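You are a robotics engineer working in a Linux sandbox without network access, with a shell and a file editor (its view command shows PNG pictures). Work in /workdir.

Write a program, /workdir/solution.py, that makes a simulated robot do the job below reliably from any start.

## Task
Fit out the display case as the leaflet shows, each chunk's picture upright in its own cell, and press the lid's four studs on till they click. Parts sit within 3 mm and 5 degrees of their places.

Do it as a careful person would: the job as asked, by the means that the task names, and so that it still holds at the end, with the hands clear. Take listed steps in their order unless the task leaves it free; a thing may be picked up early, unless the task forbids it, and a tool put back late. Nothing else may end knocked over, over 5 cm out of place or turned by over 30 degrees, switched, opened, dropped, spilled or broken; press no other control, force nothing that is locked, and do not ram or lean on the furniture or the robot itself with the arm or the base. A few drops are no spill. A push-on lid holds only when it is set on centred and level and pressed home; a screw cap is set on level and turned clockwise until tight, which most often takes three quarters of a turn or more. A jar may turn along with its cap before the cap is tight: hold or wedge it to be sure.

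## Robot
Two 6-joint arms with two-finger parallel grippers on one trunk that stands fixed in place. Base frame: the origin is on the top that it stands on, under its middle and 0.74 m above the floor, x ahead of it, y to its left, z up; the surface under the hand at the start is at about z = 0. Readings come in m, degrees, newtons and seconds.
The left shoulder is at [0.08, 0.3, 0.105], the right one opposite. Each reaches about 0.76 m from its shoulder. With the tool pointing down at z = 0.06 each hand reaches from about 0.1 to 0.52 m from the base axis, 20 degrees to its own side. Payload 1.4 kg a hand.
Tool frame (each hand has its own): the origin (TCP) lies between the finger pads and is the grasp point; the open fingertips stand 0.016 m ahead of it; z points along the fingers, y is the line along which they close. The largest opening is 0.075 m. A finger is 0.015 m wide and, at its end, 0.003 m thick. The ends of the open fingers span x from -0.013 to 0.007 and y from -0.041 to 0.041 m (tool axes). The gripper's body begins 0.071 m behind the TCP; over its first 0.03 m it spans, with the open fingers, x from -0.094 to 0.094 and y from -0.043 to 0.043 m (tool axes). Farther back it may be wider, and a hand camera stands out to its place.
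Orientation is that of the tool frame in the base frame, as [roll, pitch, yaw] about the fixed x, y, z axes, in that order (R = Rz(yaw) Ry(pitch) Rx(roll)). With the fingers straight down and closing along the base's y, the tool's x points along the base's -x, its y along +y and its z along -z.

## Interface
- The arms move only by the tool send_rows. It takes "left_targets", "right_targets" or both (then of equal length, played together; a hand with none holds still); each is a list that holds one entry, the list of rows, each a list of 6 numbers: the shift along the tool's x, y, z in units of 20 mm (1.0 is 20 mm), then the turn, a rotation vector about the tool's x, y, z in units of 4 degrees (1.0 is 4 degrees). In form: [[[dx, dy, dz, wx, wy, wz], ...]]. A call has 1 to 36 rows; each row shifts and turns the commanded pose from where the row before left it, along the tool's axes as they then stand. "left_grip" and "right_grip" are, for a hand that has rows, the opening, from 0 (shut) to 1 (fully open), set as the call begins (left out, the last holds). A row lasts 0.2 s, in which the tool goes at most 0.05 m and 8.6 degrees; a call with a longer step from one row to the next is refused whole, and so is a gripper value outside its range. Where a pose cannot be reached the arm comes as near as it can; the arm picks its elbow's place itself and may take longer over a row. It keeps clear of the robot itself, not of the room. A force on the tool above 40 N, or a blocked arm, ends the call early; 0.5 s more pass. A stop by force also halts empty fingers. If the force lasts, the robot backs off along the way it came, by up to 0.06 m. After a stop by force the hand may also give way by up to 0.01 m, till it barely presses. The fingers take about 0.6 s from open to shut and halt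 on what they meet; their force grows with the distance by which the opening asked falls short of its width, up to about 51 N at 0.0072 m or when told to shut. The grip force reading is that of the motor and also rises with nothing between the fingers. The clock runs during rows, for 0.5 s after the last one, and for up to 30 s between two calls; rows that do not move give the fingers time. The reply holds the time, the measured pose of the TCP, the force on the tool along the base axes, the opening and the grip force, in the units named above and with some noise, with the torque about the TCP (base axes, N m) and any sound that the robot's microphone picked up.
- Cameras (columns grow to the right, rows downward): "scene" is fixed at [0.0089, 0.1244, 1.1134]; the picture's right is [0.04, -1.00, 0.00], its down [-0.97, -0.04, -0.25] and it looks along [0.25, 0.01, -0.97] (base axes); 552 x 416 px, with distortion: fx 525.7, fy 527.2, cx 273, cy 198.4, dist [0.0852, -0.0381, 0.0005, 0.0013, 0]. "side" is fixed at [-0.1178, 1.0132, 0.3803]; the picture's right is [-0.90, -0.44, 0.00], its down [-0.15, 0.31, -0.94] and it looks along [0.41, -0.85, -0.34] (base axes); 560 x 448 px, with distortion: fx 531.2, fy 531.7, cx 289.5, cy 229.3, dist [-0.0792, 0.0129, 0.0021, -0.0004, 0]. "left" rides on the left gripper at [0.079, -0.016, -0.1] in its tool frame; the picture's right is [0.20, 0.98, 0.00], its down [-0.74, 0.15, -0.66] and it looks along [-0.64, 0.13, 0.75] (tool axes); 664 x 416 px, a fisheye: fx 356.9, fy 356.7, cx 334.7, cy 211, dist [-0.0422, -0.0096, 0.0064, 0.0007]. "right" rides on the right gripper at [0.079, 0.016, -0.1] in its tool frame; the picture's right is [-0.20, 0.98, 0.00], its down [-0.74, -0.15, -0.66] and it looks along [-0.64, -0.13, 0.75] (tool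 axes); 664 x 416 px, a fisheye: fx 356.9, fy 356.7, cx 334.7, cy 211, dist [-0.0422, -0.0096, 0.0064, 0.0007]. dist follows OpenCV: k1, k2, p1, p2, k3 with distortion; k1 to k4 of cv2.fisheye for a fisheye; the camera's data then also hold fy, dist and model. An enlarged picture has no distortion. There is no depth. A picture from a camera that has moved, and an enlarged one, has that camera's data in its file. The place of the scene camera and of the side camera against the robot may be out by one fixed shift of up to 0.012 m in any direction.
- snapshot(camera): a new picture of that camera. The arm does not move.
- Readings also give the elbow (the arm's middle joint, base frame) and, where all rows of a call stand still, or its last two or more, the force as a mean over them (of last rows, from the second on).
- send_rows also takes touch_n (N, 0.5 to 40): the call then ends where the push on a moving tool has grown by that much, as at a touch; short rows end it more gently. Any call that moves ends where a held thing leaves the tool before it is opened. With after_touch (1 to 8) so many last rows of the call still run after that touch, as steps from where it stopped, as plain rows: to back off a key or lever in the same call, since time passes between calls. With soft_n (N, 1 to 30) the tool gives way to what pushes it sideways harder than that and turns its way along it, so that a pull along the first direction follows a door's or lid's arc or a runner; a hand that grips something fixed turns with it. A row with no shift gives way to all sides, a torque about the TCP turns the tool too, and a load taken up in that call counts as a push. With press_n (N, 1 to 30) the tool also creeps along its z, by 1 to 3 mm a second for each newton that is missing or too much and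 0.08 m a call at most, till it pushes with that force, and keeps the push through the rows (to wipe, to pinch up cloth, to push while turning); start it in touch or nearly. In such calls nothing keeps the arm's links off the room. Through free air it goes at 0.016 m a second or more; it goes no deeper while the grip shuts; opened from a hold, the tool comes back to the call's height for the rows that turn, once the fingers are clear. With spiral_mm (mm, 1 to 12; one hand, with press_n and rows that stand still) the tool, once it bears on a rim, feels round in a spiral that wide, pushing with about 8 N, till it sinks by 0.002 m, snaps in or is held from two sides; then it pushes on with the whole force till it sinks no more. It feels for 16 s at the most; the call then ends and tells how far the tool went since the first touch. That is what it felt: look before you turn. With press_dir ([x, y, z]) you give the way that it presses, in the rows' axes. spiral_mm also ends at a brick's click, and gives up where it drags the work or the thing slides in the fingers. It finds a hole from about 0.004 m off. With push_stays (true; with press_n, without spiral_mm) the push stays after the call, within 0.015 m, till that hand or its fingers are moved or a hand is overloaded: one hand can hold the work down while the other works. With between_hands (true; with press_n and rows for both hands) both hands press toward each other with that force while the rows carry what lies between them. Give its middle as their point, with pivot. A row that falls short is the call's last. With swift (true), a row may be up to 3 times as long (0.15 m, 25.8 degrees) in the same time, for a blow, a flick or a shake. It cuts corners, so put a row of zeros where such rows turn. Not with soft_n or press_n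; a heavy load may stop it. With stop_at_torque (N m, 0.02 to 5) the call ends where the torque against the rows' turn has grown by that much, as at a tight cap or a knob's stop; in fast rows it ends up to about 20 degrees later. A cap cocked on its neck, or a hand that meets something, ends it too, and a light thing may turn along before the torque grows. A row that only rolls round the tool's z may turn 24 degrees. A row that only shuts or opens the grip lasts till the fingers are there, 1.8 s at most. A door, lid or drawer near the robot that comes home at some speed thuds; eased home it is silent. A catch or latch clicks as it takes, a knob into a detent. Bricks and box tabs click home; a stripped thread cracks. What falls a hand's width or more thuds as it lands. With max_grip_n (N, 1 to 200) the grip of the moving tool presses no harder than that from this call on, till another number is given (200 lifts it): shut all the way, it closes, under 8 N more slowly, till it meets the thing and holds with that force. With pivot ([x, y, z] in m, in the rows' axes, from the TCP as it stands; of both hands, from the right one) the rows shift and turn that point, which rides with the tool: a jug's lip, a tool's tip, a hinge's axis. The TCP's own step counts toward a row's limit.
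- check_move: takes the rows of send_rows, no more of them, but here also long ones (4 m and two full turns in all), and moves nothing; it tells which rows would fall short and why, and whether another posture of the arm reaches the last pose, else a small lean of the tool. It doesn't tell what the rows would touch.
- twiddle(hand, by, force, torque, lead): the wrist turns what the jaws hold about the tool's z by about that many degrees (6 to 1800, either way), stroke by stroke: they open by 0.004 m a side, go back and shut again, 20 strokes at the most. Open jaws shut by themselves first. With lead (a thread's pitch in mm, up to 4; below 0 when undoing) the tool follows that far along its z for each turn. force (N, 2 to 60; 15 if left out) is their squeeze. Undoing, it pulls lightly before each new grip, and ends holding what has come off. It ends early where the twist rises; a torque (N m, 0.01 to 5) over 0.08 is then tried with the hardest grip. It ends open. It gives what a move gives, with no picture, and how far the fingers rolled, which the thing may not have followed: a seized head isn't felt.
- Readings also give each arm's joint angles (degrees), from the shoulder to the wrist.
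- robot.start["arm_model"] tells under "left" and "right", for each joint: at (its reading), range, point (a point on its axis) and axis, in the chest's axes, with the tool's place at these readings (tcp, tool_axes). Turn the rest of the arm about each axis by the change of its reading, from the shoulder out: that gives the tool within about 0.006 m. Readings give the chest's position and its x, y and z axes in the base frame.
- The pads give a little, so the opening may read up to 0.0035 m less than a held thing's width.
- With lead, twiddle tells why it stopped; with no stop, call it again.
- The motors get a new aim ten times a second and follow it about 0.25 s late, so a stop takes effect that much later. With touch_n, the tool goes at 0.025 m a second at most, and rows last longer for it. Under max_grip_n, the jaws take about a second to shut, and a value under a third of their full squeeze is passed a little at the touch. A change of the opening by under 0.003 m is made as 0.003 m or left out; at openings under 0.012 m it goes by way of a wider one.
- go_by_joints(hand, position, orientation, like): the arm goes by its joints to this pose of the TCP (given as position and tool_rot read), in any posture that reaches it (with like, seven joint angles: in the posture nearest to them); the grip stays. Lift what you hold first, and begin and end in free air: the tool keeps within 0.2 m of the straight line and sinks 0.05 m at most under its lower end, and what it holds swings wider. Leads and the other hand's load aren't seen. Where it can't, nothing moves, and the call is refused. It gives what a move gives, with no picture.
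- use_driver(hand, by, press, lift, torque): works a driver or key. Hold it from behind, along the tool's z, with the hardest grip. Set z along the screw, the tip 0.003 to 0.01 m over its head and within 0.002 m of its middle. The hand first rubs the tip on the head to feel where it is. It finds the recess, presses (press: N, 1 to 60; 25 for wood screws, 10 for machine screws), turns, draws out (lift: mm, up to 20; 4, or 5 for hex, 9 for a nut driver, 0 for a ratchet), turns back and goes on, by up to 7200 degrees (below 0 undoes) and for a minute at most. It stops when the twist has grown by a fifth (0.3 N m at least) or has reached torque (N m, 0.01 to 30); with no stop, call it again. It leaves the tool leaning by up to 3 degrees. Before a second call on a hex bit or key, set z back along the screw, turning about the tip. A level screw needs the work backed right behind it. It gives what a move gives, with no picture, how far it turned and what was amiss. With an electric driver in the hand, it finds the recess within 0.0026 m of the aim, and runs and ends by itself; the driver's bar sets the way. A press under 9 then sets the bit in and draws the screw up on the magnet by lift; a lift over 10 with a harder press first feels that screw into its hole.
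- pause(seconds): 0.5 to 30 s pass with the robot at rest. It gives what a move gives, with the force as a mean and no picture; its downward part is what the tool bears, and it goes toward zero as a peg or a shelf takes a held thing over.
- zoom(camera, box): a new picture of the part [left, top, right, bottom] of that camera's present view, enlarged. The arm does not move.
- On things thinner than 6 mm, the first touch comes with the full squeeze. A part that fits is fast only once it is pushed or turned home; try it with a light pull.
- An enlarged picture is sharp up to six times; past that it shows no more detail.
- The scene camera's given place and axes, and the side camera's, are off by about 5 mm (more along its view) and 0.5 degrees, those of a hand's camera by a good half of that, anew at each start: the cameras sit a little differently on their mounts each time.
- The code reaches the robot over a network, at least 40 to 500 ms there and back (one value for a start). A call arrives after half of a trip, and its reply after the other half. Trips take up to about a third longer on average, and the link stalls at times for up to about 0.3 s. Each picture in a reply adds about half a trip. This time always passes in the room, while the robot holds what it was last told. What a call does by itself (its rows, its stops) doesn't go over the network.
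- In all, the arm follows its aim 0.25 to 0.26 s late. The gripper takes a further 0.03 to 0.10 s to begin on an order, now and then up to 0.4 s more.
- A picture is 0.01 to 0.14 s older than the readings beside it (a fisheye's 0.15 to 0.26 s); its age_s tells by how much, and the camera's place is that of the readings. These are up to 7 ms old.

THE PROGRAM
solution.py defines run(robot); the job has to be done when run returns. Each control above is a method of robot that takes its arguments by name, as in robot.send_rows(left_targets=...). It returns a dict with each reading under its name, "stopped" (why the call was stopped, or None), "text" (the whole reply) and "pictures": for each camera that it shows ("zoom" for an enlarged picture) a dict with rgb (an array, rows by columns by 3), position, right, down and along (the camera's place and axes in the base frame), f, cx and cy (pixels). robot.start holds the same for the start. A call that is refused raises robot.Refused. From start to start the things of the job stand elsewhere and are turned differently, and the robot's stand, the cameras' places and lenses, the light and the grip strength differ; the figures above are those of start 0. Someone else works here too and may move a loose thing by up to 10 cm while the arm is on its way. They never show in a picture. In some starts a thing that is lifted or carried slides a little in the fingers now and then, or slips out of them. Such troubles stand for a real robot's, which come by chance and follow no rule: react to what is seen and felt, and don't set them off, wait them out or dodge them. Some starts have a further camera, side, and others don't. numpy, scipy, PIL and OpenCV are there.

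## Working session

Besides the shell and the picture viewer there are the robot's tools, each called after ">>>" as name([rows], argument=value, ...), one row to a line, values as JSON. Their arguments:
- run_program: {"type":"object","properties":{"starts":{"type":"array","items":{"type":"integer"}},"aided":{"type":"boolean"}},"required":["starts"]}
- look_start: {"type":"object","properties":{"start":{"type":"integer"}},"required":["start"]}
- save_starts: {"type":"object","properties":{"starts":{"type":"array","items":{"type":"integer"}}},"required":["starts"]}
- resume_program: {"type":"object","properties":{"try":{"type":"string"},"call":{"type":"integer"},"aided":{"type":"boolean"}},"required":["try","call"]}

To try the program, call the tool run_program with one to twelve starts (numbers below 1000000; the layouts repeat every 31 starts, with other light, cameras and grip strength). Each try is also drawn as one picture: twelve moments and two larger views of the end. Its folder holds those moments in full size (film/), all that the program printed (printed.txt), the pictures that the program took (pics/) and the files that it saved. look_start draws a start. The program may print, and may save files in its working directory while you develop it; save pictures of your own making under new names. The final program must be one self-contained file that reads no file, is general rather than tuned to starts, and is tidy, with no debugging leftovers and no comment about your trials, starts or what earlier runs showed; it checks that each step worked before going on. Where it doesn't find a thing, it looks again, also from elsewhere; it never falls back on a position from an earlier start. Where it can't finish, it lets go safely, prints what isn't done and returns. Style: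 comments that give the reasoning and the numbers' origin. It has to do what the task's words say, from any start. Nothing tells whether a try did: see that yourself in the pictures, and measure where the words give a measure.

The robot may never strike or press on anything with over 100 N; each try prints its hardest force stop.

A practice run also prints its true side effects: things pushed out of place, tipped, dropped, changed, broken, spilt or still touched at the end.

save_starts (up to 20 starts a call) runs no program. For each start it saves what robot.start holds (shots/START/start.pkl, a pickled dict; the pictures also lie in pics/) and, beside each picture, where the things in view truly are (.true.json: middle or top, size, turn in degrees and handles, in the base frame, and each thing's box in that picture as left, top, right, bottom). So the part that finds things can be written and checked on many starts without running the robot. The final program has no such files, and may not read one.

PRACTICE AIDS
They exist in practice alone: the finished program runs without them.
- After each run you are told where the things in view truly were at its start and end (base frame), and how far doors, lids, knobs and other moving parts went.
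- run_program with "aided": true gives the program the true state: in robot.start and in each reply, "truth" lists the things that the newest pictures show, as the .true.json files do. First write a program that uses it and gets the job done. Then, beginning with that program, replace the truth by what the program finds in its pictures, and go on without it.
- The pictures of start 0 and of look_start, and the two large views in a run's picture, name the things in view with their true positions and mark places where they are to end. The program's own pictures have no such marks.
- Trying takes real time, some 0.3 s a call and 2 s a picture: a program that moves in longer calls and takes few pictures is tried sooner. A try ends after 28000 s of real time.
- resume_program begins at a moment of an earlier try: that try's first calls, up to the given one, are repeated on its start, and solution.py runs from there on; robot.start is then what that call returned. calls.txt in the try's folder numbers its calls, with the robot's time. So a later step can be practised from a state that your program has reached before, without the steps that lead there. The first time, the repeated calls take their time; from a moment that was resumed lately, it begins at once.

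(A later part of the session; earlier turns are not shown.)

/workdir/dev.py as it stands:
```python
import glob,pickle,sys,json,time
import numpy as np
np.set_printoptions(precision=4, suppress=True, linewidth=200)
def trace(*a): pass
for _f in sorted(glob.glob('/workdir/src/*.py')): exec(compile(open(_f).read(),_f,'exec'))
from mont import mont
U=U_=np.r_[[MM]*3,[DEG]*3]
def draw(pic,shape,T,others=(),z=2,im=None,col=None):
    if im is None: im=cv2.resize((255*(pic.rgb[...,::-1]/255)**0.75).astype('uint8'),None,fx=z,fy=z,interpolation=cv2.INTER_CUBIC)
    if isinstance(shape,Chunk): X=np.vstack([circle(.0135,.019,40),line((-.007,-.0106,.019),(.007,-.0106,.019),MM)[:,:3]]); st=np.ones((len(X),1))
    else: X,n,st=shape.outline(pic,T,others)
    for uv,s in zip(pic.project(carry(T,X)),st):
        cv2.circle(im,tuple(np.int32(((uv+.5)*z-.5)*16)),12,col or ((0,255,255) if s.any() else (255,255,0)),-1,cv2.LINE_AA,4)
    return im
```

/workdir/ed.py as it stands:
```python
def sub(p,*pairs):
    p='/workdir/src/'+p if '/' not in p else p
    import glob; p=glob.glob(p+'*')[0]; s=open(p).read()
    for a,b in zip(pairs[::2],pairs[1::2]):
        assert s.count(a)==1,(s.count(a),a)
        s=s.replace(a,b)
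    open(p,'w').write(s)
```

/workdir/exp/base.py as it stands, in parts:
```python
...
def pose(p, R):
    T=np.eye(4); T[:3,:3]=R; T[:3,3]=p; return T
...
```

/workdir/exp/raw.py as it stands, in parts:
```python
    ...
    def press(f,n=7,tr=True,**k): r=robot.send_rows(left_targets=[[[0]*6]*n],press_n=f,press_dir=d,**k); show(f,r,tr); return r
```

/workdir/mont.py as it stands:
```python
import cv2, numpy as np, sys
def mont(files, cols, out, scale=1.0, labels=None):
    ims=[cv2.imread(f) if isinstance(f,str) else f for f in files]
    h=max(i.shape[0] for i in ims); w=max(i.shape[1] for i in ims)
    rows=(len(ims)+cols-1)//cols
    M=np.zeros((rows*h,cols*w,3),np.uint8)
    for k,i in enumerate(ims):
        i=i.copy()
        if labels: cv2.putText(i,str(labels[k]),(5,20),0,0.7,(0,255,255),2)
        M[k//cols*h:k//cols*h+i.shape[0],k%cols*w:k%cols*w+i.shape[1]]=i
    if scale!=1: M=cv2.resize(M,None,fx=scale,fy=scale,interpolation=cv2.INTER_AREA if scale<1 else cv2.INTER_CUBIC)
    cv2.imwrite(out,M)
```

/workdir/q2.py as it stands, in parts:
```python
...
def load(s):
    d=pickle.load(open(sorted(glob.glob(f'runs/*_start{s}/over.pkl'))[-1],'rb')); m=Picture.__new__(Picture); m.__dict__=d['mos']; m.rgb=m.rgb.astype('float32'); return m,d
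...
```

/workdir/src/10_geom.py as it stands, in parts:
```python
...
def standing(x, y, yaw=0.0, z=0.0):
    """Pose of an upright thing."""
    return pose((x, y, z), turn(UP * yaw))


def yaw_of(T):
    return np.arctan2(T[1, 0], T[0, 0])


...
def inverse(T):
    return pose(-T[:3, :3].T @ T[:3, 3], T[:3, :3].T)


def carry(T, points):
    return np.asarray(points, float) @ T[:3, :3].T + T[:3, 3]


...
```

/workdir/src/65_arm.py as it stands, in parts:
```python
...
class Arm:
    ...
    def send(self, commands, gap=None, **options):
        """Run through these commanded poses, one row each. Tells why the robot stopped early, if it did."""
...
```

```bash
cd /workdir && for d in runs/04[4-9]* runs/05[01]*; do echo == $d; cut -c1-260 $d/printed.txt | head -14; done
```

```text
== runs/044_start104
start [178.8 301.   63.6] [-179.1, -3.1, -151.2] [0.4, -0.6, 0.8] [0.0, 0.02, 0.0] 0.0148   962.0 case [231. 161.  24.] -94.0 0 chunks [[270, 260, 18], [254, 57, 18]]
8 [180. 299.  62.] [178.0, -5.6, -152.2] [-1.2, 3.2, 9.8] [0.01, 0.0, -0.03] 0.0148   979.4 case [231. 161.  24.] -94.0 0 chunks [[270, 260, 18], [254, 57, 18]]
20 [179.6 299.2  60.5] [177.7, -5.7, -152.2] [0.4, 3.6, 20.1] [-0.09, -0.11, -0.01] 0.0149 snap  981.5 case [231. 161.  24.] -94.0 0 chunks [[270, 259, 18], [254, 57, 18]]
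7.14 [179.9 299.2  60.9] [177.8, -5.6, -152.2] [-2.8, 2.7, 6.4] [-0.17, -0.07, 0.02] 0.0149   983.7 case [231. 161.  24.] -94.0 0 chunks [[270, 259, 18], [254, 57, 18]]
2.5 [187.4 298.7  57.8] [178.7, -4.2, -151.9] [-1.6, 1.0, 2.9] [-0.01, -0.02, -0.04] 0.0191   985.9 case [233. 159.  24.] -95.0 0 chunks [[272, 257, 18], [255, 54, 18]]
open [192.4 295.9  57.3] [-179.9, -3.6, -151.5] [-0.7, 0.5, 1.8] [0.01, 0.02, -0.04] 0.032   988.2 case [233. 159.  24.] -95.0 0 chunks [[272, 257, 18], [255, 54, 18]]
== runs/045_start104
start [182.1 299.1  61. ] [178.1, -5.2, -152.4] [-3.3, 3.6, 1.3] [-0.23, -0.04, 0.01] 0.0149   983.1 case [232. 160.  24.] -95.0 0 chunks [[272, 258, 18], [255, 56, 18]]
pause [182.2 299.1  60.9] [178.1, -5.2, -152.4] [-3.2, 3.5, 1.7] [-0.17, -0.05, -0.02] 0.0149   984.4 case [232. 160.  24.] -95.0 0 chunks [[272, 258, 18], [255, 56, 18]]
pause [182.2 299.1  60.9] [178.1, -5.2, -152.3] [-3.2, 4.4, 2.4] [-0.17, -0.04, 0.01] 0.0149   985.6 case [232. 160.  24.] -95.0 0 chunks [[272, 258, 18], [255, 56, 18]]
pause [182.3 299.   60.9] [178.1, -5.2, -152.3] [-2.8, 3.7, 2.1] [-0.17, -0.04, 0.0] 0.0149   986.9 case [232. 160.  24.] -95.0 0 chunks [[272, 258, 18], [255, 55, 18]]
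pause [182.3 299.   60.9] [178.1, -5.2, -152.3] [-3.5, 4.2, 1.8] [-0.19, -0.04, 0.0] 0.0149   988.1 case [232. 160.  24.] -95.0 0 chunks [[272, 258, 18], [255, 55, 18]]
== runs/046_start104
start [194.6 297.8 101.7] [-179.9, -2.6, -151.6] [0.1, -0.1, -0.5] [-0.01, -0.01, -0.01] 0.0322   988.8 case [234. 162.  24.] -95.0 0 chunks [[273, 251, 18], [254, 53, 18]]
== runs/047_start104
start [188.  298.8  57.7] [178.6, -4.2, -151.9] [-0.9, 1.8, 5.4] [0.0, -0.01, -0.03] 0.0191   985.1 case [233. 158.  24.] -95.0 0 chunks [[273, 257, 18], [256, 54, 18]]
== runs/048_start104
start [179.6 299.5  60.4] [177.8, -5.7, -152.3] [0.6, 3.2, 21.1] [-0.09, -0.05, -0.02] 0.0149 snap  981.1 case [231. 161.  24.] -94.0 0 chunks [[270, 259, 18], [254, 57, 18]]
reset [178.6 300.1  61. ] [177.5, -5.7, -152.4] [-0.5, 0.9, 3.4] [-0.19, -0.07, 0.01] 0.0149  stopped in row 2 (left hand): the force on the tool changed  982.3 case [231. 161.  24.] -94.0 0 chunks [[270, 259, 18], [254, 57, 18]]
stopped in row 2 (left hand): the force on the tool changed by as much as was asked; the commanded pose now lies on the row's line, as far along as the tool got
pause [178.7 300.   60.9] [177.5, -5.7, -152.4] [-0.9, 1.0, 3.8] [-0.13, -0.12, 0.03] 0.0149   983.6
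open [178.6 300.   60.6] [177.4, -5.9, -152.5] [-0.7, 0.4, 0.6] [0.02, 0.03, -0.01] 0.0319   985.8 case [231. 161.  24.] -94.0 0 chunks [[270, 259, 18], [254, 57, 18]]
== runs/049_start93
start [507.9  52.2  70.6] [-178.5, 22.6, 154.6] [1.4, -0.2, 5.9] [0.0, 0.0, 0.01] 0.0   1091.0 case [364. 103.  24.] -177.0 0 chunks [[466, 78, 18], [263, 66, 18]]
30 [508.3  52.   61.4] [-178.4, 24.0, 154.7] [-7.4, 3.3, 26.6] [0.04, 0.02, 0.02] 0.0   1093.9
["left joints allow a turn about the tool's z of: [120.0, -110.0]"]
reset same [510.6  50.9  68.9] [-178.5, 24.7, 154.6] [-4.5, 2.2, 6.9] [-0.02, 0.01, -0.01] 0.0  stopped in row 2 (left hand): the force on the tool changed  1095.0
pause [511.5  50.6  68.9] [-178.5, 23.9, 154.6] [-4.5, 2.2, 7.3] [-0.02, 0.02, -0.01] 0.0   1096.3
up12 [509.8  51.6  73.9] [-178.7, 22.9, 154.6] [-2.5, 1.3, -0.1] [0.01, 0.01, -0.02] 0.0   1098.5
4 [509.3  52.1  70.2] [-178.7, 22.9, 154.6] [-2.6, 1.3, 5.0] [-0.02, -0.01, 0.0] 0.0   1100.6
30 [510.6  51.5  60.7] [-178.6, 24.4, 154.7] [-6.8, 2.9, 25.0] [0.01, -0.01, -0.01] 0.0   1102.8
reset new [516.4  47.8  63.4] [-178.4, 26.2, 154.7] [-0.7, 0.1, 0.7] [-0.04, 0.0, 0.01] 0.0  stopped in row 3 (left hand): the force on the tool changed  1104.0
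pause [516.4  47.8  63.5] [-178.4, 26.2, 154.7] [-1.4, 0.3, -0.3] [0.0, -0.02, -0.01] 0.0   1105.3
up12 [511.7  50.2  73.3] [-178.5, 24.9, 154.6] [-1.7, 0.8, -0.8] [0.01, -0.04, 0.01] 0.0   1107.6
4 [513.1  50.1  69.8] [-178.5, 25.3, 154.7] [-1.5, 1.5, 2.7] [0.01, -0.01, 0.0] 0.0   1109.7
30 [528.5  41.3  36.4] [-178.2, 29.8, 154.8] [2.0, -1.4, 5.0] [0.08, 0.09, 0.0] 0.0   1111.9
["left joints allow a turn about the tool's z of: [120.0, -110.0]"]
== runs/050_start93
start [507.9  52.2  70.6] [-178.5, 22.6, 154.6] [1.4, -0.2, 5.9] [0.0, 0.0, 0.01] 0.0   1091.0 case [364. 103.  24.] -177.0 0 chunks [[466, 78, 18], [263, 66, 18]]
[1, 1, 1, 8, 8, 8]
30 [505.2  54.4  57.3] [-178.2, 27.5, 154.8] [-6.5, 2.8, 26.6] [0.01, -0.05, 0.02] 0.0   1093.9
reset [510.9  51.1  66.8] [-178.0, 29.8, 154.9] [-4.2, 1.3, 8.7] [-0.01, -0.03, 0.0] 0.0   1095.2
up16 [506.4  53.6  74.9] [-178.2, 27.9, 154.8] [-3.2, 1.5, -0.6] [-0.03, 0.01, -0.01] 0.0   1097.3
4 [505.9  54.1  69. ] [-178.2, 27.9, 154.8] [-3.1, 2.1, 1.7] [-0.01, -0.01, 0.01] 0.0   1099.5
[1, 1, 1, 8, 16, 16]
30 [503.4  56.3  56.5] [-177.8, 33.4, 155.1] [-7.6, 4.4, 24.5] [0.02, -0.04, -0.03] 0.0 snap  1101.7
reset [507.4  53.3  64.9] [-177.6, 35.3, 155.2] [-4.6, 0.5, 7.3] [0.01, -0.02, -0.02] 0.0   1102.8
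up16 [503.8  55.   73.3] [-177.7, 33.7, 155.1] [-1.4, 0.6, -1.0] [-0.01, -0.01, 0.02] 0.0   1105.0
4 [504.1  55.4  66.6] [-177.7, 33.9, 155.2] [-2.2, 1.5, 2.3] [0.0, 0.02, -0.03] 0.0   1107.1
None
30 [522.3  45.7  47.5] [-177.2, 39.4, 155.5] [0.9, -0.9, 9.0] [-0.05, 0.07, 0.02] 0.0   1109.3
reset [524.1  44.1  49.1] [-177.0, 40.2, 155.6] [-1.4, 0.4, 0.0] [-0.02, -0.02, 0.0] 0.0   1110.5
== runs/051_start93
start [507.9  52.2  70.6] [-178.5, 22.6, 154.6] [1.4, -0.2, 5.9] [0.0, 0.0, 0.01] 0.0   1091.0 case [364. 103.  24.] -177.0 0 chunks [[466, 78, 18], [263, 66, 18]]
at [500.2  57.   91.9] [-178.6, 22.1, 154.6] [1.9, -1.3, 1.1] [-0.01, 0.01, -0.01] 0.0   1096.1
4 [499.8  57.   75.8] [-178.6, 22.1, 154.6] [1.3, -1.0, 0.6] [-0.01, 0.03, -0.01] 0.0   1098.2
4 [500.1  56.6  68.2] [-178.5, 22.4, 154.6] [-2.0, 1.0, 3.9] [0.01, 0.0, -0.02] 0.0   1100.4
15 [499.6  57.   66.2] [-178.5, 23.0, 154.6] [-2.0, 1.7, 14.5] [0.0, -0.01, -0.02] 0.0   1102.6
18 [499.5  56.6  65.6] [-178.5, 23.1, 154.6] [-4.0, 1.4, 17.2] [-0.01, -0.04, 0.0] 0.0   1104.8
21 [499.7  57.2  64.8] [-178.5, 23.4, 154.7] [-5.9, 2.4, 21.4] [-0.01, -0.04, -0.02] 0.0   1107.0
24 [499.2  56.9  62.6] [-178.4, 23.5, 154.6] [-7.3, 4.0, 25.1] [-0.01, -0.09, 0.01] 0.0 snap  1109.1
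27 [499.5  57.6  59.6] [-178.4, 23.4, 154.7] [-7.7, 4.6, 24.9] [-0.01, -0.08, 0.0] 0.0   1111.3
30 [498.2  58.5  55.2] [-178.4, 23.2, 154.7] [-8.9, 5.0, 30.2] [-0.04, -0.11, -0.01] 0.0   1113.4
```

```bash
cd /workdir; sed -n 1,400p src/80_parts.py | grep -n "class Stud" -A48
```

```text
210:class Stud(RoundPart):
211-    stencil, level, reach, pitch, enough, depth = staticmethod(brass_stencil), 0.008, 0.024, 2 * MM, 0.45, 0.02
212-    upright = Lie(STUD, (0.012, 0.018), 0.032, *grip_set([(yaw, 0) for yaw in range(0, 360, 15)], range(-30, 56, 5), 4))
213-    on_side, on_head = (Tipped(STUD, angle, (0.012, 0.018), 0.032) for angle in (90, 180))
214-    cornered = Cornered(STUD, (0.012, 0.022), 0.025)
215-
216-    @property
217-    def seats(self):
218-        return [self.seat @ standing(0, 0, yaw * DEG) for yaw in range(0, 360, 15)]
219-
220-    def could_be(self, picture, T, share, others):
221-        """So small an outline also fits many a corner of other things, but a stud is brassy and stands by itself."""
222-        brassy = brass_like(tint(picture.sample(picture.pixel(carry(T, STUD.spread_points(0.6, 4 * MM)))))).mean()
223-        alone = all(shape.clearance(place, carry(T, STUD.middle[None]))[0] > 0.012 for shape, place in others)
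224-        return brassy > 0.2 and (self.handled or (alone and (picture.camera == "scene" or share > 0.75)))
225-
226-
```

```bash
cd /workdir && for d in runs/043_*; do echo -n "$d: "; grep -hE " (touch|sought) " $d/log.txt | tr -d '[]' | awk '{printf "%s%.1f ", ($3=="touch"?"| ":">"), $6}'; echo; done; cat lg.sh sm.sh; grep -n -B3 -A12 " touch " runs/043_start104/log.txt | grep -v fit# | cut -c1-200 | head -40
```

```text
runs/043_start100: | 3.4 >3.4 | 3.0 >3.0 | 4.5 >4.5 | 4.0 >4.0 
runs/043_start101: | 1.8 >1.8 | 3.2 >3.2 | 6.5 >3.6 | 2.3 >2.3 
runs/043_start102: | 2.6 >2.6 | 3.2 >3.2 | 4.1 >4.1 | 3.7 >3.7 
runs/043_start103: 
runs/043_start104: | 2.7 >2.7 | 8.6 >3.2 | 5.3 >3.6 | 4.0 >4.0 
runs/043_start105: | 2.6 >2.6 | 3.6 >3.6 | 3.6 >3.6 | 3.5 >3.5 
runs/043_start106: | 3.7 >3.7 | 3.2 >3.2 | 3.3 >3.3 | 4.7 >2.1 
runs/043_start88: | 2.9 >2.9 | 4.0 >4.0 | 9.2 >3.8 | 2.5 >2.5 
runs/043_start93: | 3.6 >3.6 | 2.9 >2.9 | 2.6 >2.6 | 4.3 >4.3 
runs/043_start97: | 3.0 >3.0 | 3.5 >3.5 | 3.3 >3.3 | 2.4 >2.4 
runs/043_start98: | 2.9 >2.9 | 3.0 >3.0 | 3.6 >3.6 | 4.6 >4.1 
runs/043_start99: | 9.4 >4.1 | 5.0 >2.2 | 4.8 >2.5 | 3.7 >3.7 
#!/bin/bash
# lg.sh run from-pattern [n]
sed -n "/$2/,\$p" runs/$1/log.txt | grep -v "in hand\|^ *[~^]*$\|^    [a-z]" | sed 's/ sd .*//; s/  */ /g; s/_grip//' | cut -c1-${4:-170} | head -${3:-60}
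#!/bin/bash
# sm.sh run-prefix : setbacks etc.
for d in runs/$1*; do echo "== $d $(tail -1 $d/log.txt | cut -c1-100)"; grep -h "SETBACK\|heard\|Error\|DONE\|stopped in${2:+\\|$2}" $d/log.txt | sed 's/  */ /g; s/send \(.\) .*gap [0-9.]*/\1/; s/; the commanded.*//; s/(the readings.*//' | cut -c1-150 | awk '{k=$0; sub(/^ *[0-9]+ [0-9]+ (SETBACK#[0-9]+)?/,"",k); if(k!=p)print; p=k}' | head -${3:-25}; done
720-1118 412 line up [-0.45 -0.06 13.18 -0.14  0.22 -0.16] 0.38357519467748685
721-1120 413   send l 4 {} [288.7  32.8  65.9] F [0.12, -0.31, 0.48] gap 0.0146 
722-1125 414   send l 7 {'press_n': 3} [288.8  32.6  58. ] F [0.01, -0.03, 0.68] gap 0.0146 
723:1125 414 touch [ 0.07  0.17  2.73 -0.04  0.11  0.04]
724-1125 414 sought [ 0.07  0.17  2.73 -0.04  0.11  0.04]
725-1130 415   send l 7 {'press_n': 20} [288.6  32.8  54.1] F [-3.09, -0.84, 16.93] gap 0.0146 
726-1135 416   send l 7 {'press_n': 7.14} [289.   32.6  55.5] F [-2.8, 0.6, 9.23] gap 0.0146 
727-1139 417   send l 7 {'press_n': 2.5, 'left_grip': 0.25} [289.3  33.1  53.1] F [-0.73, -0.02, 2.69] gap 0.0186 
728-1144 418   send l 5 {'left_grip': 0.43} [288.7  34.3  53.2] F [-1.27, 1.49, 1.14] gap 0.0316 
729-1145 419   send l 8 {} [290.6  33.3  99.2] F [-0.09, 0.11, -0.65] gap 0.0316 
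732-1146 420 LEFT stud 1 [-0.3  0.9  0.6 -0.9  0.  -0. ] max 0.9 TRUE [ 0.3  2.1 11.5] yaw -55 tilt 0
733-1151 421   send l 33 {'left_grip': 0.0} [287.6  26.8 101.5] F [-1.09, 0.22, -0.28] gap 0.0 
--
771-1203 448 line up [-0.13 -0.28 11.74  0.14 -0.04  0.04] 0.32122669399434334
772-1204 449   send l 4 {} [304.6 295.6  70.1] F [0.3, 0.69, 0.38] gap 0.0145 
773-1208 450   send l 7 {'press_n': 3} [304.4 295.4  67.6] F [0.18, 0.85, 3.34] gap 0.0145 
774:1208 450 touch [ 0.2  -0.41  8.56  0.08 -0.07  0.09]
775-1232 451   send l 7 {'press_n': 8, 'spiral_mm': 6} [304.5 298.2  62.2] F [-0.1, 0.73, 7.89] gap 0.0145 stopped in row 7 (left hand): it sank and bears again, or is held from two sides; the command
776-1232 451 sought [-1.98 -0.27  3.16  1.49 -2.39 -0.19]
777-1237 452   send l 7 {'press_n': 20} [304.1 297.3  59.6] F [-0.51, 2.55, 18.11] gap 0.0145  heard: snap
778-1242 453   send l 7 {'press_n': 7.14} [304.3 297.5  60.4] F [-1.31, 0.39, 7.94] gap 0.0145 
779-1245 454   send l 7 {'press_n': 2.5, 'left_grip': 0.25} [303.6 298.4  56.6] F [-0.07, 0.58, 3.06] gap 0.0185 
780-1250 455   send l 5 {'left_grip': 0.43} [306.  298.9  56.6] F [1.59, 0.84, 5.96] gap 0.0314 
781-1252 456   send l 7 {} [303.3 311.3  97.4] F [-0.16, -0.07, -1.22] gap 0.0314 
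784-1253 457 LEFT stud 2 [-0.9 -0.4  1.2  0.7 -1.5  0. ] max 1.4 TRUE [ 0.6 -0.3  9.5] yaw 82 tilt 0
785-1253 457 plan stud 3 at [ 0.4   0.15 -0.  ] taking 0.00 direct 0.00 left tilt 0 None
786-1256 458   send l 26 {'left_grip': 0.43} [389.8 152.6 104.8] F [-0.41, 0.08, 0.3] gap 0.0314 
--
810-1281 474 line up [ 0.06 -0.4  11.61 -0.34  0.23 -0.13] 0.34057992633323825
811-1283 475   send l 4 {} [179.5 300.6  69. ] F [1.06, 0.0, 0.29] gap 0.0148 
812-1287 476   send l 7 {'press_n': 3} [178.8 300.7  63.5] F [0.47, -0.05, 0.46] gap 0.0148 
813:1287 476 touch [ 0.05 -0.02  5.3   0.02 -0.16 -0.03]
814-1331 477   send l 7 {'press_n': 8, 'spiral_mm': 6} [180.  299.2  62.2] F [-0.02, -0.01, 8.53] gap 0.0148  the left tool went since the first touch: [0.001, -0.001, 0.0001]
815-1331 477 sought [ 1.45 -0.77  3.65 -1.98  3.16 -1.28]
816-1337 478   send l 7 {'press_n': 20} [179.6 299.6  60.2] F [-0.17, 3.98, 19.87] gap 0.0149  heard: snap
817-1342 479   send l 7 {'press_n': 7.14} [182.1 299.   61. ] F [-2.3, 3.89, 7.78] gap 0.0149 
818-1347 480   send l 7 {'press_n': 2.5, 'left_grip': 0.25} [188.  298.5  57.6] F [-1.55, 2.16, 2.22] gap 0.0191 
819-1351 481   send l 5 {'left_grip': 0.43} [186.6 301.1  57.9] F [-1.14, 3.83, 8.62] gap 0.0317 
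820-1353 482   send l 7 {} [194.6 297.9 101.8] F [0.07, 0.47, -0.78] gap 0.0322 
823-1354 483 LEFT stud 3 [ 0.1 -0.7  3.1 -0.4  1.7 -1.4] max 3.3 TRUE [92.8 92.8  9.5] yaw 37 tilt 0
```

```bash
cd /workdir && grep -n "SETBACK\|LEFT\|plan " runs/043_start103/log.txt | cut -c1-220 | tail -42
```

```text
586: 962 339 plan orange chunk at [ 0.26 -0.15  0.  ] taking 0.00 direct 3.87 right tilt 0 [ 0.26 -0.1 ]
603: 991 353 plan orange chunk at [ 0.25 -0.1   0.  ] taking 0.59 direct 0.84 left tilt 0 None
652:1050 380 LEFT orange chunk [ 0.8 -2.3 -0.   0.  -0.   0. ] max 2.3 TRUE [ 0.8 -2.2 10.5] yaw 1 tilt 0
653:1050 380 SETBACK#5 the orange chunk does not sit in its place @ install place check_seated
654:1052 380 plan orange chunk at [0.29 0.14 0.01] taking 0.50 direct 0.75 left tilt 0 None
689:1089 400 LEFT orange chunk [-0.9  0.4  0.   0.  -0.   0. ] max 0.9 TRUE [-0.4  0.7 10.5] yaw 1 tilt 0
690:1089 400 plan purple chunk at [ 0.25 -0.29 -0.  ] taking 0.81 direct 3.40 right tilt 5 None
723:1133 420 LEFT purple chunk [ 1.  -0.9 -0.   0.  -0.   0.5] max 1.1 TRUE [ 0.7  0.3 10.5] yaw 1 tilt 0
745:1143 425 plan lid at [ 0.55 -0.18 -0.  ] taking 1.86 direct 2.80 right tilt 30 None
856:1326 476 SETBACK#6 the lid did not go down into its seat @ install place slot_in
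976:1501 520 SETBACK#7 the case was not where it had been @ install place slot_in see_both sight
978:1512 521 SETBACK#8 no room to fold the left arm @ set_aside may_go make_way park
979:1518 521 SETBACK#9 no room to fold the left arm @ install place bring may_go make_way park
980:1525 521 SETBACK#10 no room to fold the left arm @ set_aside may_go make_way park
981:1531 521 SETBACK#11 no room to fold the left arm @ install place bring may_go make_way park
982:1538 521 SETBACK#12 no room to fold the left arm @ set_aside may_go make_way park
983:1544 521 SETBACK#13 no room to fold the left arm @ install place bring may_go make_way park
984:1550 521 SETBACK#14 no room to fold the left arm @ set_aside may_go make_way park
985:1557 521 SETBACK#15 no room to fold the left arm @ install place bring may_go make_way park
986:1564 521 SETBACK#16 no room to fold the left arm @ set_aside may_go make_way park
987:1570 521 SETBACK#17 no room to fold the left arm @ install place bring may_go make_way park
988:1577 521 SETBACK#18 no room to fold the left arm @ set_aside may_go make_way park
989:1583 521 SETBACK#19 no room to fold the left arm @ install place bring may_go make_way park
990:1590 521 SETBACK#20 no room to fold the left arm @ set_aside may_go make_way park
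991:1596 521 SETBACK#21 no room to fold the left arm @ install place bring may_go make_way park
992:1603 521 SETBACK#22 no room to fold the left arm @ set_aside may_go make_way park
993:1609 521 SETBACK#23 no room to fold the left arm @ park
994:1616 521 SETBACK#24 no room to fold the left arm @ set_aside may_go make_way park
995:1622 521 SETBACK#25 no room to fold the left arm @ park
996:1628 521 SETBACK#26 no room to fold the left arm @ set_aside may_go make_way park
997:1634 521 SETBACK#27 no room to fold the left arm @ park
998:1641 521 SETBACK#28 no room to fold the left arm @ set_aside may_go make_way park
999:1647 521 SETBACK#29 no room to fold the left arm @ park
1000:1654 521 SETBACK#30 no room to fold the left arm @ set_aside may_go make_way park
1001:1660 521 SETBACK#31 no room to fold the left arm @ park
1002:1666 521 SETBACK#32 no room to fold the left arm @ set_aside may_go make_way park
1003:1672 521 SETBACK#33 no room to fold the left arm @ park
1004:1679 521 SETBACK#34 no room to fold the left arm @ set_aside may_go make_way park
1005:1686 521 SETBACK#35 no room to fold the left arm @ park
1006:1693 521 SETBACK#36 no room to fold the left arm @ set_aside may_go make_way park
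1007:1700 521 SETBACK#37 no room to fold the left arm @ park
1008:1707 521 SETBACK#38 no room to fold the left arm @ set_aside may_go make_way park
```

```bash
cd /workdir && rm -rf src_bak43 && cp -r src src_bak43 && python - <<'EOF'
from ed import sub
sub('90',
'''    def press(self, arm, force, commands=(), keep=4, **options):
        """Push straight down with this force, then ease off until it is no more than keep."""
''','''    def press(self, arm, force, commands=(), **options):
        """Push straight down with this force. A firm push winds the soft joints up, so that the hand would spring
        aside as it lets go and jolt the light case; at a stop by touch, the robot takes that strain off them."""
''',
'''        if force > keep:        # the joints stay wound up; eased off at once, they would overshoot and pull
            self.press(arm, force / 2.8, keep=keep)
''','''        if force > 4:
            arm.send([arm.command @ pose(k * MM * down) for k in range(1, 13)], touch_n=0.5)
''',
'''        if part in self.studs:          # still gripped once the push is off, it would let the strained wrist tip the light case
            self.press(arm, 2.5, gap=arm.gap + 4 * MM)
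''','',
'''            self.press(arm, 3)
''','''            self.press(arm, 3, [arm.command] * 12)
''',
"self.press(arm, 8, keep=8, spiral_mm=6)         #","self.press(arm, 8, spiral_mm=6)         #",
"self.press(arm, 20, keep=8)          #","self.press(arm, 20)          #",
"            self.press(arm, 2.5)\n","")
sub('70','        if share < thing.enough:\n            return False\n        doubt','        if share < thing.enough - thing.leeway:\n            return False\n        doubt')
EOF
sed -n 745,978p runs/043_start103/log.txt | grep -v "in hand" | sed 's/ sd .*//; s/  */ /g' | cut -c1-150 | head -105
```

```text
1143 425 plan lid at [ 0.55 -0.18 -0. ] taking 1.86 direct 2.80 right tilt 30 None
1146 426 send l 26 {} [314.9 332.4 185.9] F [0.47, -0.39, 1.16] gap 0.075 
1147 427 send r 11 {'right_grip': 0.53} [ 515.4 -205.4 100.6] F [-1.98, -0.22, -0.73] gap 0.04 
1148 428 fit#280 lid right 1 share 1.00 n 275 d [-1.05 1.39 -3.2 0.08 0.62 0.14]
1150 429 send r 8 {} [ 538.2 -193.9 44.1] F [-2.54, -0.62, 0.1] gap 0.04 
1151 430 fit#281 lid right 1 share 0.97 n 250 d [ 0.24 0.26 -0.18 -0.1 0.31 0.03]
1152 431 send r 7 {} [ 542.9 -193.5 21.6] F [-1.51, -0.56, -0.02] gap 0.04 
1152 431 at grasp [-0.6 0.01 -0.04 -0.12 0.03 -0.12]
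1154 432 send r 5 {'right_grip': 0.0} [ 543. -193.7 21.5] F [0.28, 0.4, 1.83] gap 0.0213 
1156 433 send r 10 {} [ 511.5 -201.3 87.6] F [0.07, -0.16, -3.72] gap 0.0213 
1159 434 send l 8 {} [263.5 459.3 191.2] F [-0.4, 0.64, 0.06] gap 0.075 
1164 435 send r 16 {} [334.2 148.2 100. ] F [-1.36, -2.04, -3.07] gap 0.0213 
1165 436 fit#282 case right 1 share 0.83 n 550 d [ 0.69 0.95 1.75 -0.03 0.1 -0.17]
1165 436 fit#283 lid right 1 share 0.84 n 77 d [ 1.89 -1.58 -1.44 0.43 -0.1 2.27]
1168 437 send r 15 {} [340.8 156.4 79. ] F [0.5, 0.1, -2.6] gap 0.0213 
1170 438 fit#284 case right 1 share 0.82 n 539 d [ 0.32 -0.51 0.79 -0.24 -0.01 -0.06]
1170 438 fit#285 lid right 1 share 0.96 n 74 d [ 1.64 -1.14 -0.87 0.2 -0.12 0.87]
1170 438 line up [ 1.51 -3.28 18.15 -0.45 0.13 0.78] 5.318283044534536
1174 439 send r 14 {} [337. 155.3 76.9] F [0.0, -1.1, -2.9] gap 0.0213 
1175 440 fit#286 case right 1 share 0.73 n 499 d [-0.52 -0.59 1.01 -0.07 0.1 -0.02]
1175 440 fit#287 lid right 1 share 0.94 n 75 d [ 0.75 -0.39 -0.4 0.08 -0.06 0.4 ]
1175 440 line up [ 0.12 -0.22 15.14 0.12 0.22 0.14] 0.5843470405415135
1177 441 send r 4 {} [336.8 154. 73.9] F [1.66, 2.77, -2.06] gap 0.0213 
1191 442 send r 36 {} [338.6 158.8 70.7] F [0.5, 1.2, 1.7] gap 0.0213 
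1191 442 shallow [ 4.4 -1.89 9.64 -0.31 -1.2 -0.22]
1199 443 send r 21 {'press_n': 4} [339. 159.6 70.1] F [-0.48, -0.1, 3.01] gap 0.0213 
1201 444 fit#288 case right 1 share 0.71 n 471 d [ 1.15 0.44 -0.66 -0.21 -0.19 -0.06]
1201 444 fit#289 lid right 1 share 0.97 n 76 d [ 0.19 -0.23 -0.29 0.82 1.16 0.09]
1201 444 after wiggle [ 6.54 -1.97 9.53 0.05 -0.74 0.01]
1204 445 send r 6 {} [337.1 155.8 87.1] F [-1.93, -3.17, -3.54] gap 0.0213 
1205 446 fit#290 case right 1 share 0.80 n 528 d [-0.21 0.35 0.35 -0.12 -0.01 -0. ]
1205 446 fit#291 lid right 1 share 0.95 n 77 d [-0.19 0.02 -0.02 0.3 0.24 0.14]
1209 447 send r 14 {} [337.6 155.2 79.1] F [-0.5, -0.9, -3.1] gap 0.0213 
1210 448 fit#292 case right 1 share 0.73 n 496 d [-0.15 0.03 0.2 -0.14 -0.01 -0.09]
1210 448 fit#293 lid right 1 share 0.98 n 78 d [ 0.22 -0.14 -0.07 0.1 -0.01 0.12]
1210 448 line up [ 1.35 -0.43 17.86 0.06 0.17 0.21] 1.6426055835061237
1214 449 send r 14 {} [335.6 152.3 75.9] F [1.4, 2.4, -1.7] gap 0.0213 
1215 450 fit#294 case right 1 share 0.69 n 484 d [-0.52 -0.4 0.73 -0.07 0.06 0.06]
1215 450 fit#295 case right 1 share 0.70 n 486 d [-0.47 -0.45 0.76 -0.13 0.03 0.05]
1215 450 fit#296 lid right 1 share 0.98 n 78 d [-0.12 0.14 0.05 0.08 -0.04 0.08]
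1215 450 line up [-2.3 1.32 14.22 0.33 0.45 0.07] 2.3850297053429057
1219 451 send r 14 {} [337.6 154.4 81.9] F [-0.9, -1.5, -2.7] gap 0.0213 
1220 452 fit#297 case right 1 share 0.75 n 503 d [ 0.06 0.06 0.07 -0.09 -0.01 -0.05]
1220 452 fit#298 lid right 1 share 0.97 n 79 d [-0.32 0.19 0.17 0.11 -0.02 0.02]
1220 452 line up [ 0.18 -0.66 20.72 -0.27 -0.57 -0.03] 0.7460719963990059
1222 453 send r 4 {} [336.3 154.1 75.3] F [0.25, -0.23, -2.08] gap 0.0213 
1237 454 send r 36 {} [339.1 160. 70.6] F [1.3, 3.1, 2.3] gap 0.0213 
1237 454 shallow [ 6.25 -2.08 9.73 -0.57 -1.34 -0.08]
1246 455 send r 21 {'press_n': 4} [339.5 160.3 70.3] F [-0.5, -0.69, 0.78] gap 0.0213 
1248 456 fit#299 case right 1 share 0.67 n 444 d [ 0.2 -0.34 -0.37 -0.12 -0.16 0.01]
1248 456 fit#300 case right 1 share 0.67 n 442 d [ 0.26 -0.38 -0.33 -0.15 -0.19 -0.01]
1248 456 fit#301 lid right 1 share 0.97 n 78 d [ 0.03 -0.07 -0.14 0.99 1.1 -0.01]
1248 456 after wiggle [ 6.77 -2.83 9.71 0. -0.63 -0.08]
1252 457 send r 6 {} [336.4 154.6 85.3] F [-1.43, -2.17, -3.1] gap 0.0213 
1253 458 fit#302 case right 1 share 0.73 n 491 d [ 0.03 0.06 0.43 -0.02 -0.01 0.07]
1253 458 fit#303 lid right 1 share 0.97 n 79 d [-0.02 -0.05 -0.04 0.28 0.15 0. ]
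1257 459 send r 14 {} [337.3 154.2 78.8] F [0.7, -0.1, -2.0] gap 0.0213 
1258 460 fit#304 case right 1 share 0.69 n 468 d [-0.22 0.2 0.51 -0.02 0.07 -0.04]
1258 460 fit#305 case right 1 share 0.69 n 467 d [-0.19 0.17 0.52 -0.05 0.05 -0.05]
1258 460 fit#306 lid right 1 share 0.97 n 79 d [ 0.05 -0.05 0.06 0.16 -0.04 -0.06]
1258 460 line up [-0.04 -0.62 17.55 -0.09 0.32 0.05] 0.7465281813850144
1261 461 send r 4 {} [336.4 153.6 73.9] F [0.94, 2.09, -1.72] gap 0.0213 
1275 462 send r 36 {} [338.6 160. 72. ] F [0.3, 1.4, 5.1] gap 0.021 
1275 462 shallow [ 6.67 -1.96 11.34 -0.63 -1.57 0.02]
1283 463 send r 21 {'press_n': 4} [338.6 160.4 72.1] F [-0.39, -1.06, 0.55] gap 0.021 
1284 464 fit#307 case right 1 share 0.62 n 409 d [ 0.3 -0.22 -0.57 -0.07 -0.14 0.02]
1284 464 fit#308 case right 1 share 0.62 n 409 d [ 0.33 -0.25 -0.56 -0.09 -0.15 0.01]
1284 464 fit#309 lid right 1 share 0.95 n 79 d [-1.53 0.99 -2.29 1.18 1.4 -0.12]
1284 464 after wiggle [ 6.08 -1.34 9.7 0.21 -0.46 0.04]
1288 465 send r 6 {} [335.9 155.6 85.7] F [-1.36, -2.27, -3.01] gap 0.021 
1289 466 fit#310 case right 1 share 0.72 n 478 d [-0.08 0.04 0.16 -0.04 0.02 0.02]
1289 466 fit#311 lid right 1 share 0.96 n 80 d [-0.44 0.3 0.05 0.18 0.03 -0.08]
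1292 467 send r 14 {} [337.7 153. 79.7] F [0.4, 0.6, -3.2] gap 0.021 
1293 468 fit#312 case right 1 share 0.68 n 466 d [-0.2 -0.07 0.79 -0.03 0.07 -0.01]
1293 468 fit#313 case right 1 share 0.68 n 467 d [-0.15 -0.12 0.82 -0.06 0.05 -0.03]
1293 468 fit#314 lid right 1 share 0.94 n 79 d [-0.4 0.32 0.14 0.06 -0.07 -0.12]
1293 468 line up [-2.93 -0.18 16.39 0.28 0.75 -0.16] 3.1619705297782073
1296 469 send r 14 {} [337.7 156.5 80.4] F [0.9, 0.0, -3.0] gap 0.021 
1298 470 fit#315 case right 1 share 0.68 n 465 d [-0.26 -0.19 0.37 -0.07 0.01 0. ]
1298 470 fit#316 case right 1 share 0.68 n 466 d [-0.21 -0.25 0.41 -0.13 -0.02 -0.01]
1298 470 fit#317 lid right 1 share 0.95 n 81 d [-0.14 0.09 0.12 0.07 -0.05 -0.13]
1298 470 line up [ 0.6 -0.18 17.14 0.08 0. -0.02] 0.6322395168744388
1300 471 send r 4 {} [336.6 154.8 76.3] F [1.44, 2.52, -2.08] gap 0.021 
1311 472 send r 36 {} [338.7 160.8 72.7] F [-0.4, -0.9, -0.7] gap 0.021 
1311 472 shallow [ 5.69 -1.36 10.07 -0.6 -1.29 0.08]
1320 473 send r 21 {'press_n': 4} [338.7 160.8 71.8] F [-0.81, -1.61, 1.68] gap 0.021 
1321 474 fit#318 case right 1 share 0.63 n 415 d [ 0.61 0.2 -0.69 -0.01 -0.17 -0.07]
1321 474 fit#319 case right 1 share 0.63 n 417 d [ 0.63 0.18 -0.68 -0.02 -0.18 -0.08]
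1321 474 fit#320 lid right 1 share 0.93 n 74 d [-0.37 0.31 0.07 1.19 1.33 -0.12]
1321 474 after wiggle [ 6.09 -0.86 9.95 0.24 -0.58 0.22]
1324 475 send r 6 {} [337.1 156.9 86. ] F [-1.24, -1.82, -3.26] gap 0.021 
1326 476 fit#321 case right 1 share 0.69 n 458 d [-0.35 0.65 0.6 -0.03 0.07 -0.02]
1326 476 fit#322 case right 1 share 0.69 n 456 d [-0.32 0.61 0.62 -0.09 0.05 -0. ]
1326 476 fit#323 lid right 1 share 0.95 n 80 d [ 0.26 -0.18 -0.11 0.37 0.16 0.03]
1326 476 SETBACK#6 the lid did not go down into its seat @ install place slot_in
1329 477 send l 8 {} [314.2 335.8 185.5] F [0.42, -0.07, 0.27] gap 0.075 
1331 478 send r 4 {} [332.1 148.3 104.2] F [1.33, 2.44, -2.15] gap 0.021 
1332 479 fit#324 case right 1 share 0.73 n 497 d [-0.67 -1.34 0.81 -0.01 0.05 0.16]
1332 479 fit#325 lid right 1 share 0.86 n 89 d [ 0.08 -0.05 -0.1 0.1 -0.03 0.06]
1336 480 send r 15 {} [337.2 153.7 81. ] F [0.9, 1.7, -1.5] gap 0.021 
1337 481 fit#326 case right 1 share 0.65 n 441 d [ 0.05 0.57 0.09 -0.04 0.02 -0.09]
1337 481 fit#327 case right 1 share 0.64 n 439 d [ 0.07 0.56 0.1 -0.07 0.01 -0.09]
1337 481 fit#328 lid right 1 share 0.95 n 80 d [ 0.02 -0.05 0. 0.12 -0.03 0.06]
1337 481 line up [-1.89 -0.16 18.28 -0.37 0.46 0.01] 1.90106186158287
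1340 482 send r 14 {} [338.3 156.6 80.7] F [-0.5, -1.3, -2.3] gap 0.021 
```

```bash
cd /workdir && export OMP_NUM_THREADS=1 PYTHONPATH=.:$PYTHONPATH && cat > l1.py <<'EOF'
import pickle,sys
from dev import *
np.set_printoptions(precision=1,suppress=True,linewidth=200)
f=open('runs/%s/meas.pkl'%sys.argv[1],'rb'); M=[]
while 1:
    try: M.append(pickle.load(f))
    except EOFError: break
case=None
for m in M:
    if m['name']=='case': case=m
    if m['name']=='lid' and m['held']:
        T=m['truth']; c=[t for t in T if t['name'].startswith('disp')]; l=[t for t in T if t['name'].startswith('clear')]
        rel=inverse(case['T'])@m['T']
        s=''
        if c and l:
            C=standing(*c[0]['centre'][:2],c[0]['yaw']*DEG)
            s=(carry(inverse(C),np.array(l[0]['centre']))/MM, l[0]['yaw']-c[0]['yaw'], l[0]['tilt'], np.array(c[0]['centre'])/MM, c[0]['yaw'])
        print(m['n'],rel[:3,3]/MM,'%.1f'%(yaw_of(rel)/DEG),*s,m['q']/DEG)
EOF
python l1.py 043_start103; grep -n "PIN_TOP\|^RIM\|LID_THICK" src/40_models.py | head
```

```text
283 [10.  -5.7 76.7] -179.9 [ 9.3 -5.5 87. ] 180.0 1 [338. 162.  24.] -93.0 [59.4 42.  54.9 53.8  1.9 -2.5]
285 [-0.2  2.4 54.3] -179.8 [ 0.9  1.1 66. ] 179.0 1 [338. 162.  24.] -93.0 [59.4 44.1 56.4 49.8  3.  -1. ]
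287 [ 0.4 -0.2 50.9] 179.9 [ 3.2 -2.8 64. ] 178.0 1 [338. 162.  24.] -93.0 [59.7 43.6 57.6 49.4  3.2  0.1]
289 [-5.9  2.3 45.2] 179.9 [-2.9 -1.2 59. ] 177.0 0 [338. 162.  24.] -93.0 [59.7 42.8 61.1 45.   3.1  0.5]
291 [-1.9 -0.3 61.3] -180.0 [ 1.2 -3.9 75. ] 177.0 1 [338. 162.  24.] -93.0 [59.6 43.2 56.1 50.7  3.1  0.4]
293 [-1.3  0.4 53.4] -179.9 [ 2.2 -2.9 67. ] 177.0 1 [338. 162.  24.] -93.0 [59.7 42.  60.3 46.9  3.6  0.3]
296 [ 2.1 -1.4 49.7] -180.0 [ 5.2 -3.7 63. ] 177.0 1 [338. 162.  24.] -93.0 [59.7 41.3 62.1 46.1  3.6  0.5]
298 [-0.4  0.9 56.1] 179.9 [ 3.2 -2.8 69. ] 177.0 1 [338. 162.  24.] -93.0 [59.7 40.7 62.1 45.5  3.7  0.5]
301 [-6.9  2.7 45.3] 179.9 [-3.  -0.2 59. ] 177.0 0 [338. 162.  24.] -93.0 [59.8 41.4 64.  42.   3.7  0.7]
303 [-0.2 -0.5 59.6] -180.0 [ 3.2 -3.8 73. ] 177.0 2 [338. 162.  24.] -93.0 [59.8 41.3 60.1 47.5  3.7  0.6]
306 [ 0.1  0.7 53. ] -179.9 [ 3.2 -2.8 66. ] 177.0 1 [338. 162.  24.] -93.0 [59.9 39.9 64.3 43.4  4.3  0.3]
309 [-7.5  2.2 47.5] -179.9 [-1.9 -2.1 59. ] 177.0 0 [338. 162.  24.] -93.0 [60.  39.4 67.5 38.7  3.9  0.5]
311 [-0.3 -1.6 58.2] -180.0 [ 3.3 -4.8 72. ] 177.0 2 [338. 162.  24.] -93.0 [60.  39.5 63.6 44.1  3.9  0.5]
314 [ 2.7  0.3 51.8] 179.9 [ 6.1 -2.7 65. ] 177.0 1 [338. 162.  24.] -93.0 [59.8 38.3 67.3 40.8  4.4  0.1]
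317 [-0.8  0.2 52.5] -180.0 [ 3.2 -2.8 66. ] 177.0 1 [338. 162.  24.] -93.0 [60.  38.3 67.5 39.8  4.2  0.1]
320 [-6.3  1.4 45.4] -179.8 [-1.9 -2.1 59. ] 177.0 0 [338. 162.  24.] -93.0 [60.1 37.8 70.9 35.2  4.   0.1]
323 [-1.1 -1.3 58.6] -179.9 [ 2.3 -4.9 72. ] 177.0 2 [338. 162.  24.] -93.0 [60.  37.9 66.9 40.4  4.   0.2]
325 [ 7.8 -5.1 76.9] 180.0 [11.4 -7.4 90. ] 176.0 1 [338. 162.  24.] -93.0 [60.2 34.  69.6 40.5  4.5  0.1]
328 [ 1.9  0.3 53.8] 179.9 [ 5.2 -3.7 67. ] 176.0 1 [338. 162.  24.] -93.0 [60.2 36.1 71.6 36.4  5.2 -0.2]
331 [-1.6  1.2 53.9] -179.9 [ 2.2 -2.9 67. ] 176.0 1 [338. 162.  24.] -93.0 [60.1 36.2 71.8 35.4  4.6 -0. ]
334 [ 1.1 -1.5 53. ] 179.9 [ 4.3 -4.8 66. ] 176.0 1 [338. 162.  24.] -93.0 [60.2 36.1 71.8 36.2  4.8  0.2]
337 [ 1.1  0.1 51.1] 179.9 [ 4.2 -2.8 64. ] 176.0 1 [338. 162.  24.] -93.0 [60.  36.4 71.6 36.1  4.6  0. ]
340 [-6.4  1.4 45.5] -179.7 [-1.9 -2.1 59. ] 176.0 0 [338. 162.  24.] -93.0 [60.2 36.3 74.2 31.7  4.5 -0. ]
343 [-2.  -0.6 58.6] -179.8 [ 1.2 -3.9 72. ] 176.0 1 [338. 162.  24.] -93.0 [60.4 36.2 70.6 36.6  4.8 -0. ]
346 [ 1.6  1.1 52.6] -179.9 [ 5.2 -2.7 66. ] 176.0 1 [338. 162.  24.] -93.0 [60.2 34.8 74.6 33.   5.  -0.3]
349 [ 0.  -1.5 52.6] 180.0 [ 3.3 -5.8 66. ] 176.0 1 [338. 162.  24.] -93.0 [60.4 34.7 74.9 32.8  5.2  0.1]
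352 [-0.6  0.9 54.7] -180.0 [ 3.2 -2.8 68. ] 176.0 1 [338. 162.  24.] -93.0 [60.2 34.8 74.5 32.8  5.  -0.1]
355 [-8.2  2.  45.4] -180.0 [-2.9 -2.2 59. ] 176.0 0 [338. 162.  24.] -93.0 [60.3 35.  77.4 28.   4.8  0.3]
358 [-0.5 -0.6 55. ] 179.8 [ 3.2 -3.8 68. ] 175.0 2 [338. 162.  24.] -93.0 [60.3 34.8 74.1 33.3  5.1  0.3]
361 [ 1.8 -0.2 52.5] -179.9 [ 5.2 -3.7 66. ] 176.0 1 [338. 162.  24.] -93.0 [60.5 33.  78.5 29.2  5.7 -0.3]
364 [-0.7  1.2 55.1] -180.0 [ 3.2 -2.8 68. ] 176.0 1 [338. 162.  24.] -93.0 [60.3 32.8 78.7 28.4  5.3 -0.2]
5:RIM, FLOOR, PIN_TOP = 35.5 * MM, 7.5 * MM, 47 * MM
9:DIVIDER_HEIGHT, CHUNK_HEIGHT, LID_THICKNESS = 28 * MM, 19 * MM, 3 * MM
110:        super().__init__([sheet, (box((-9, 9), (-9, 9), (3, 23)), BRASS)], [loop(rectangle(0.149, 0.075, LID_THICKNESS))])
```

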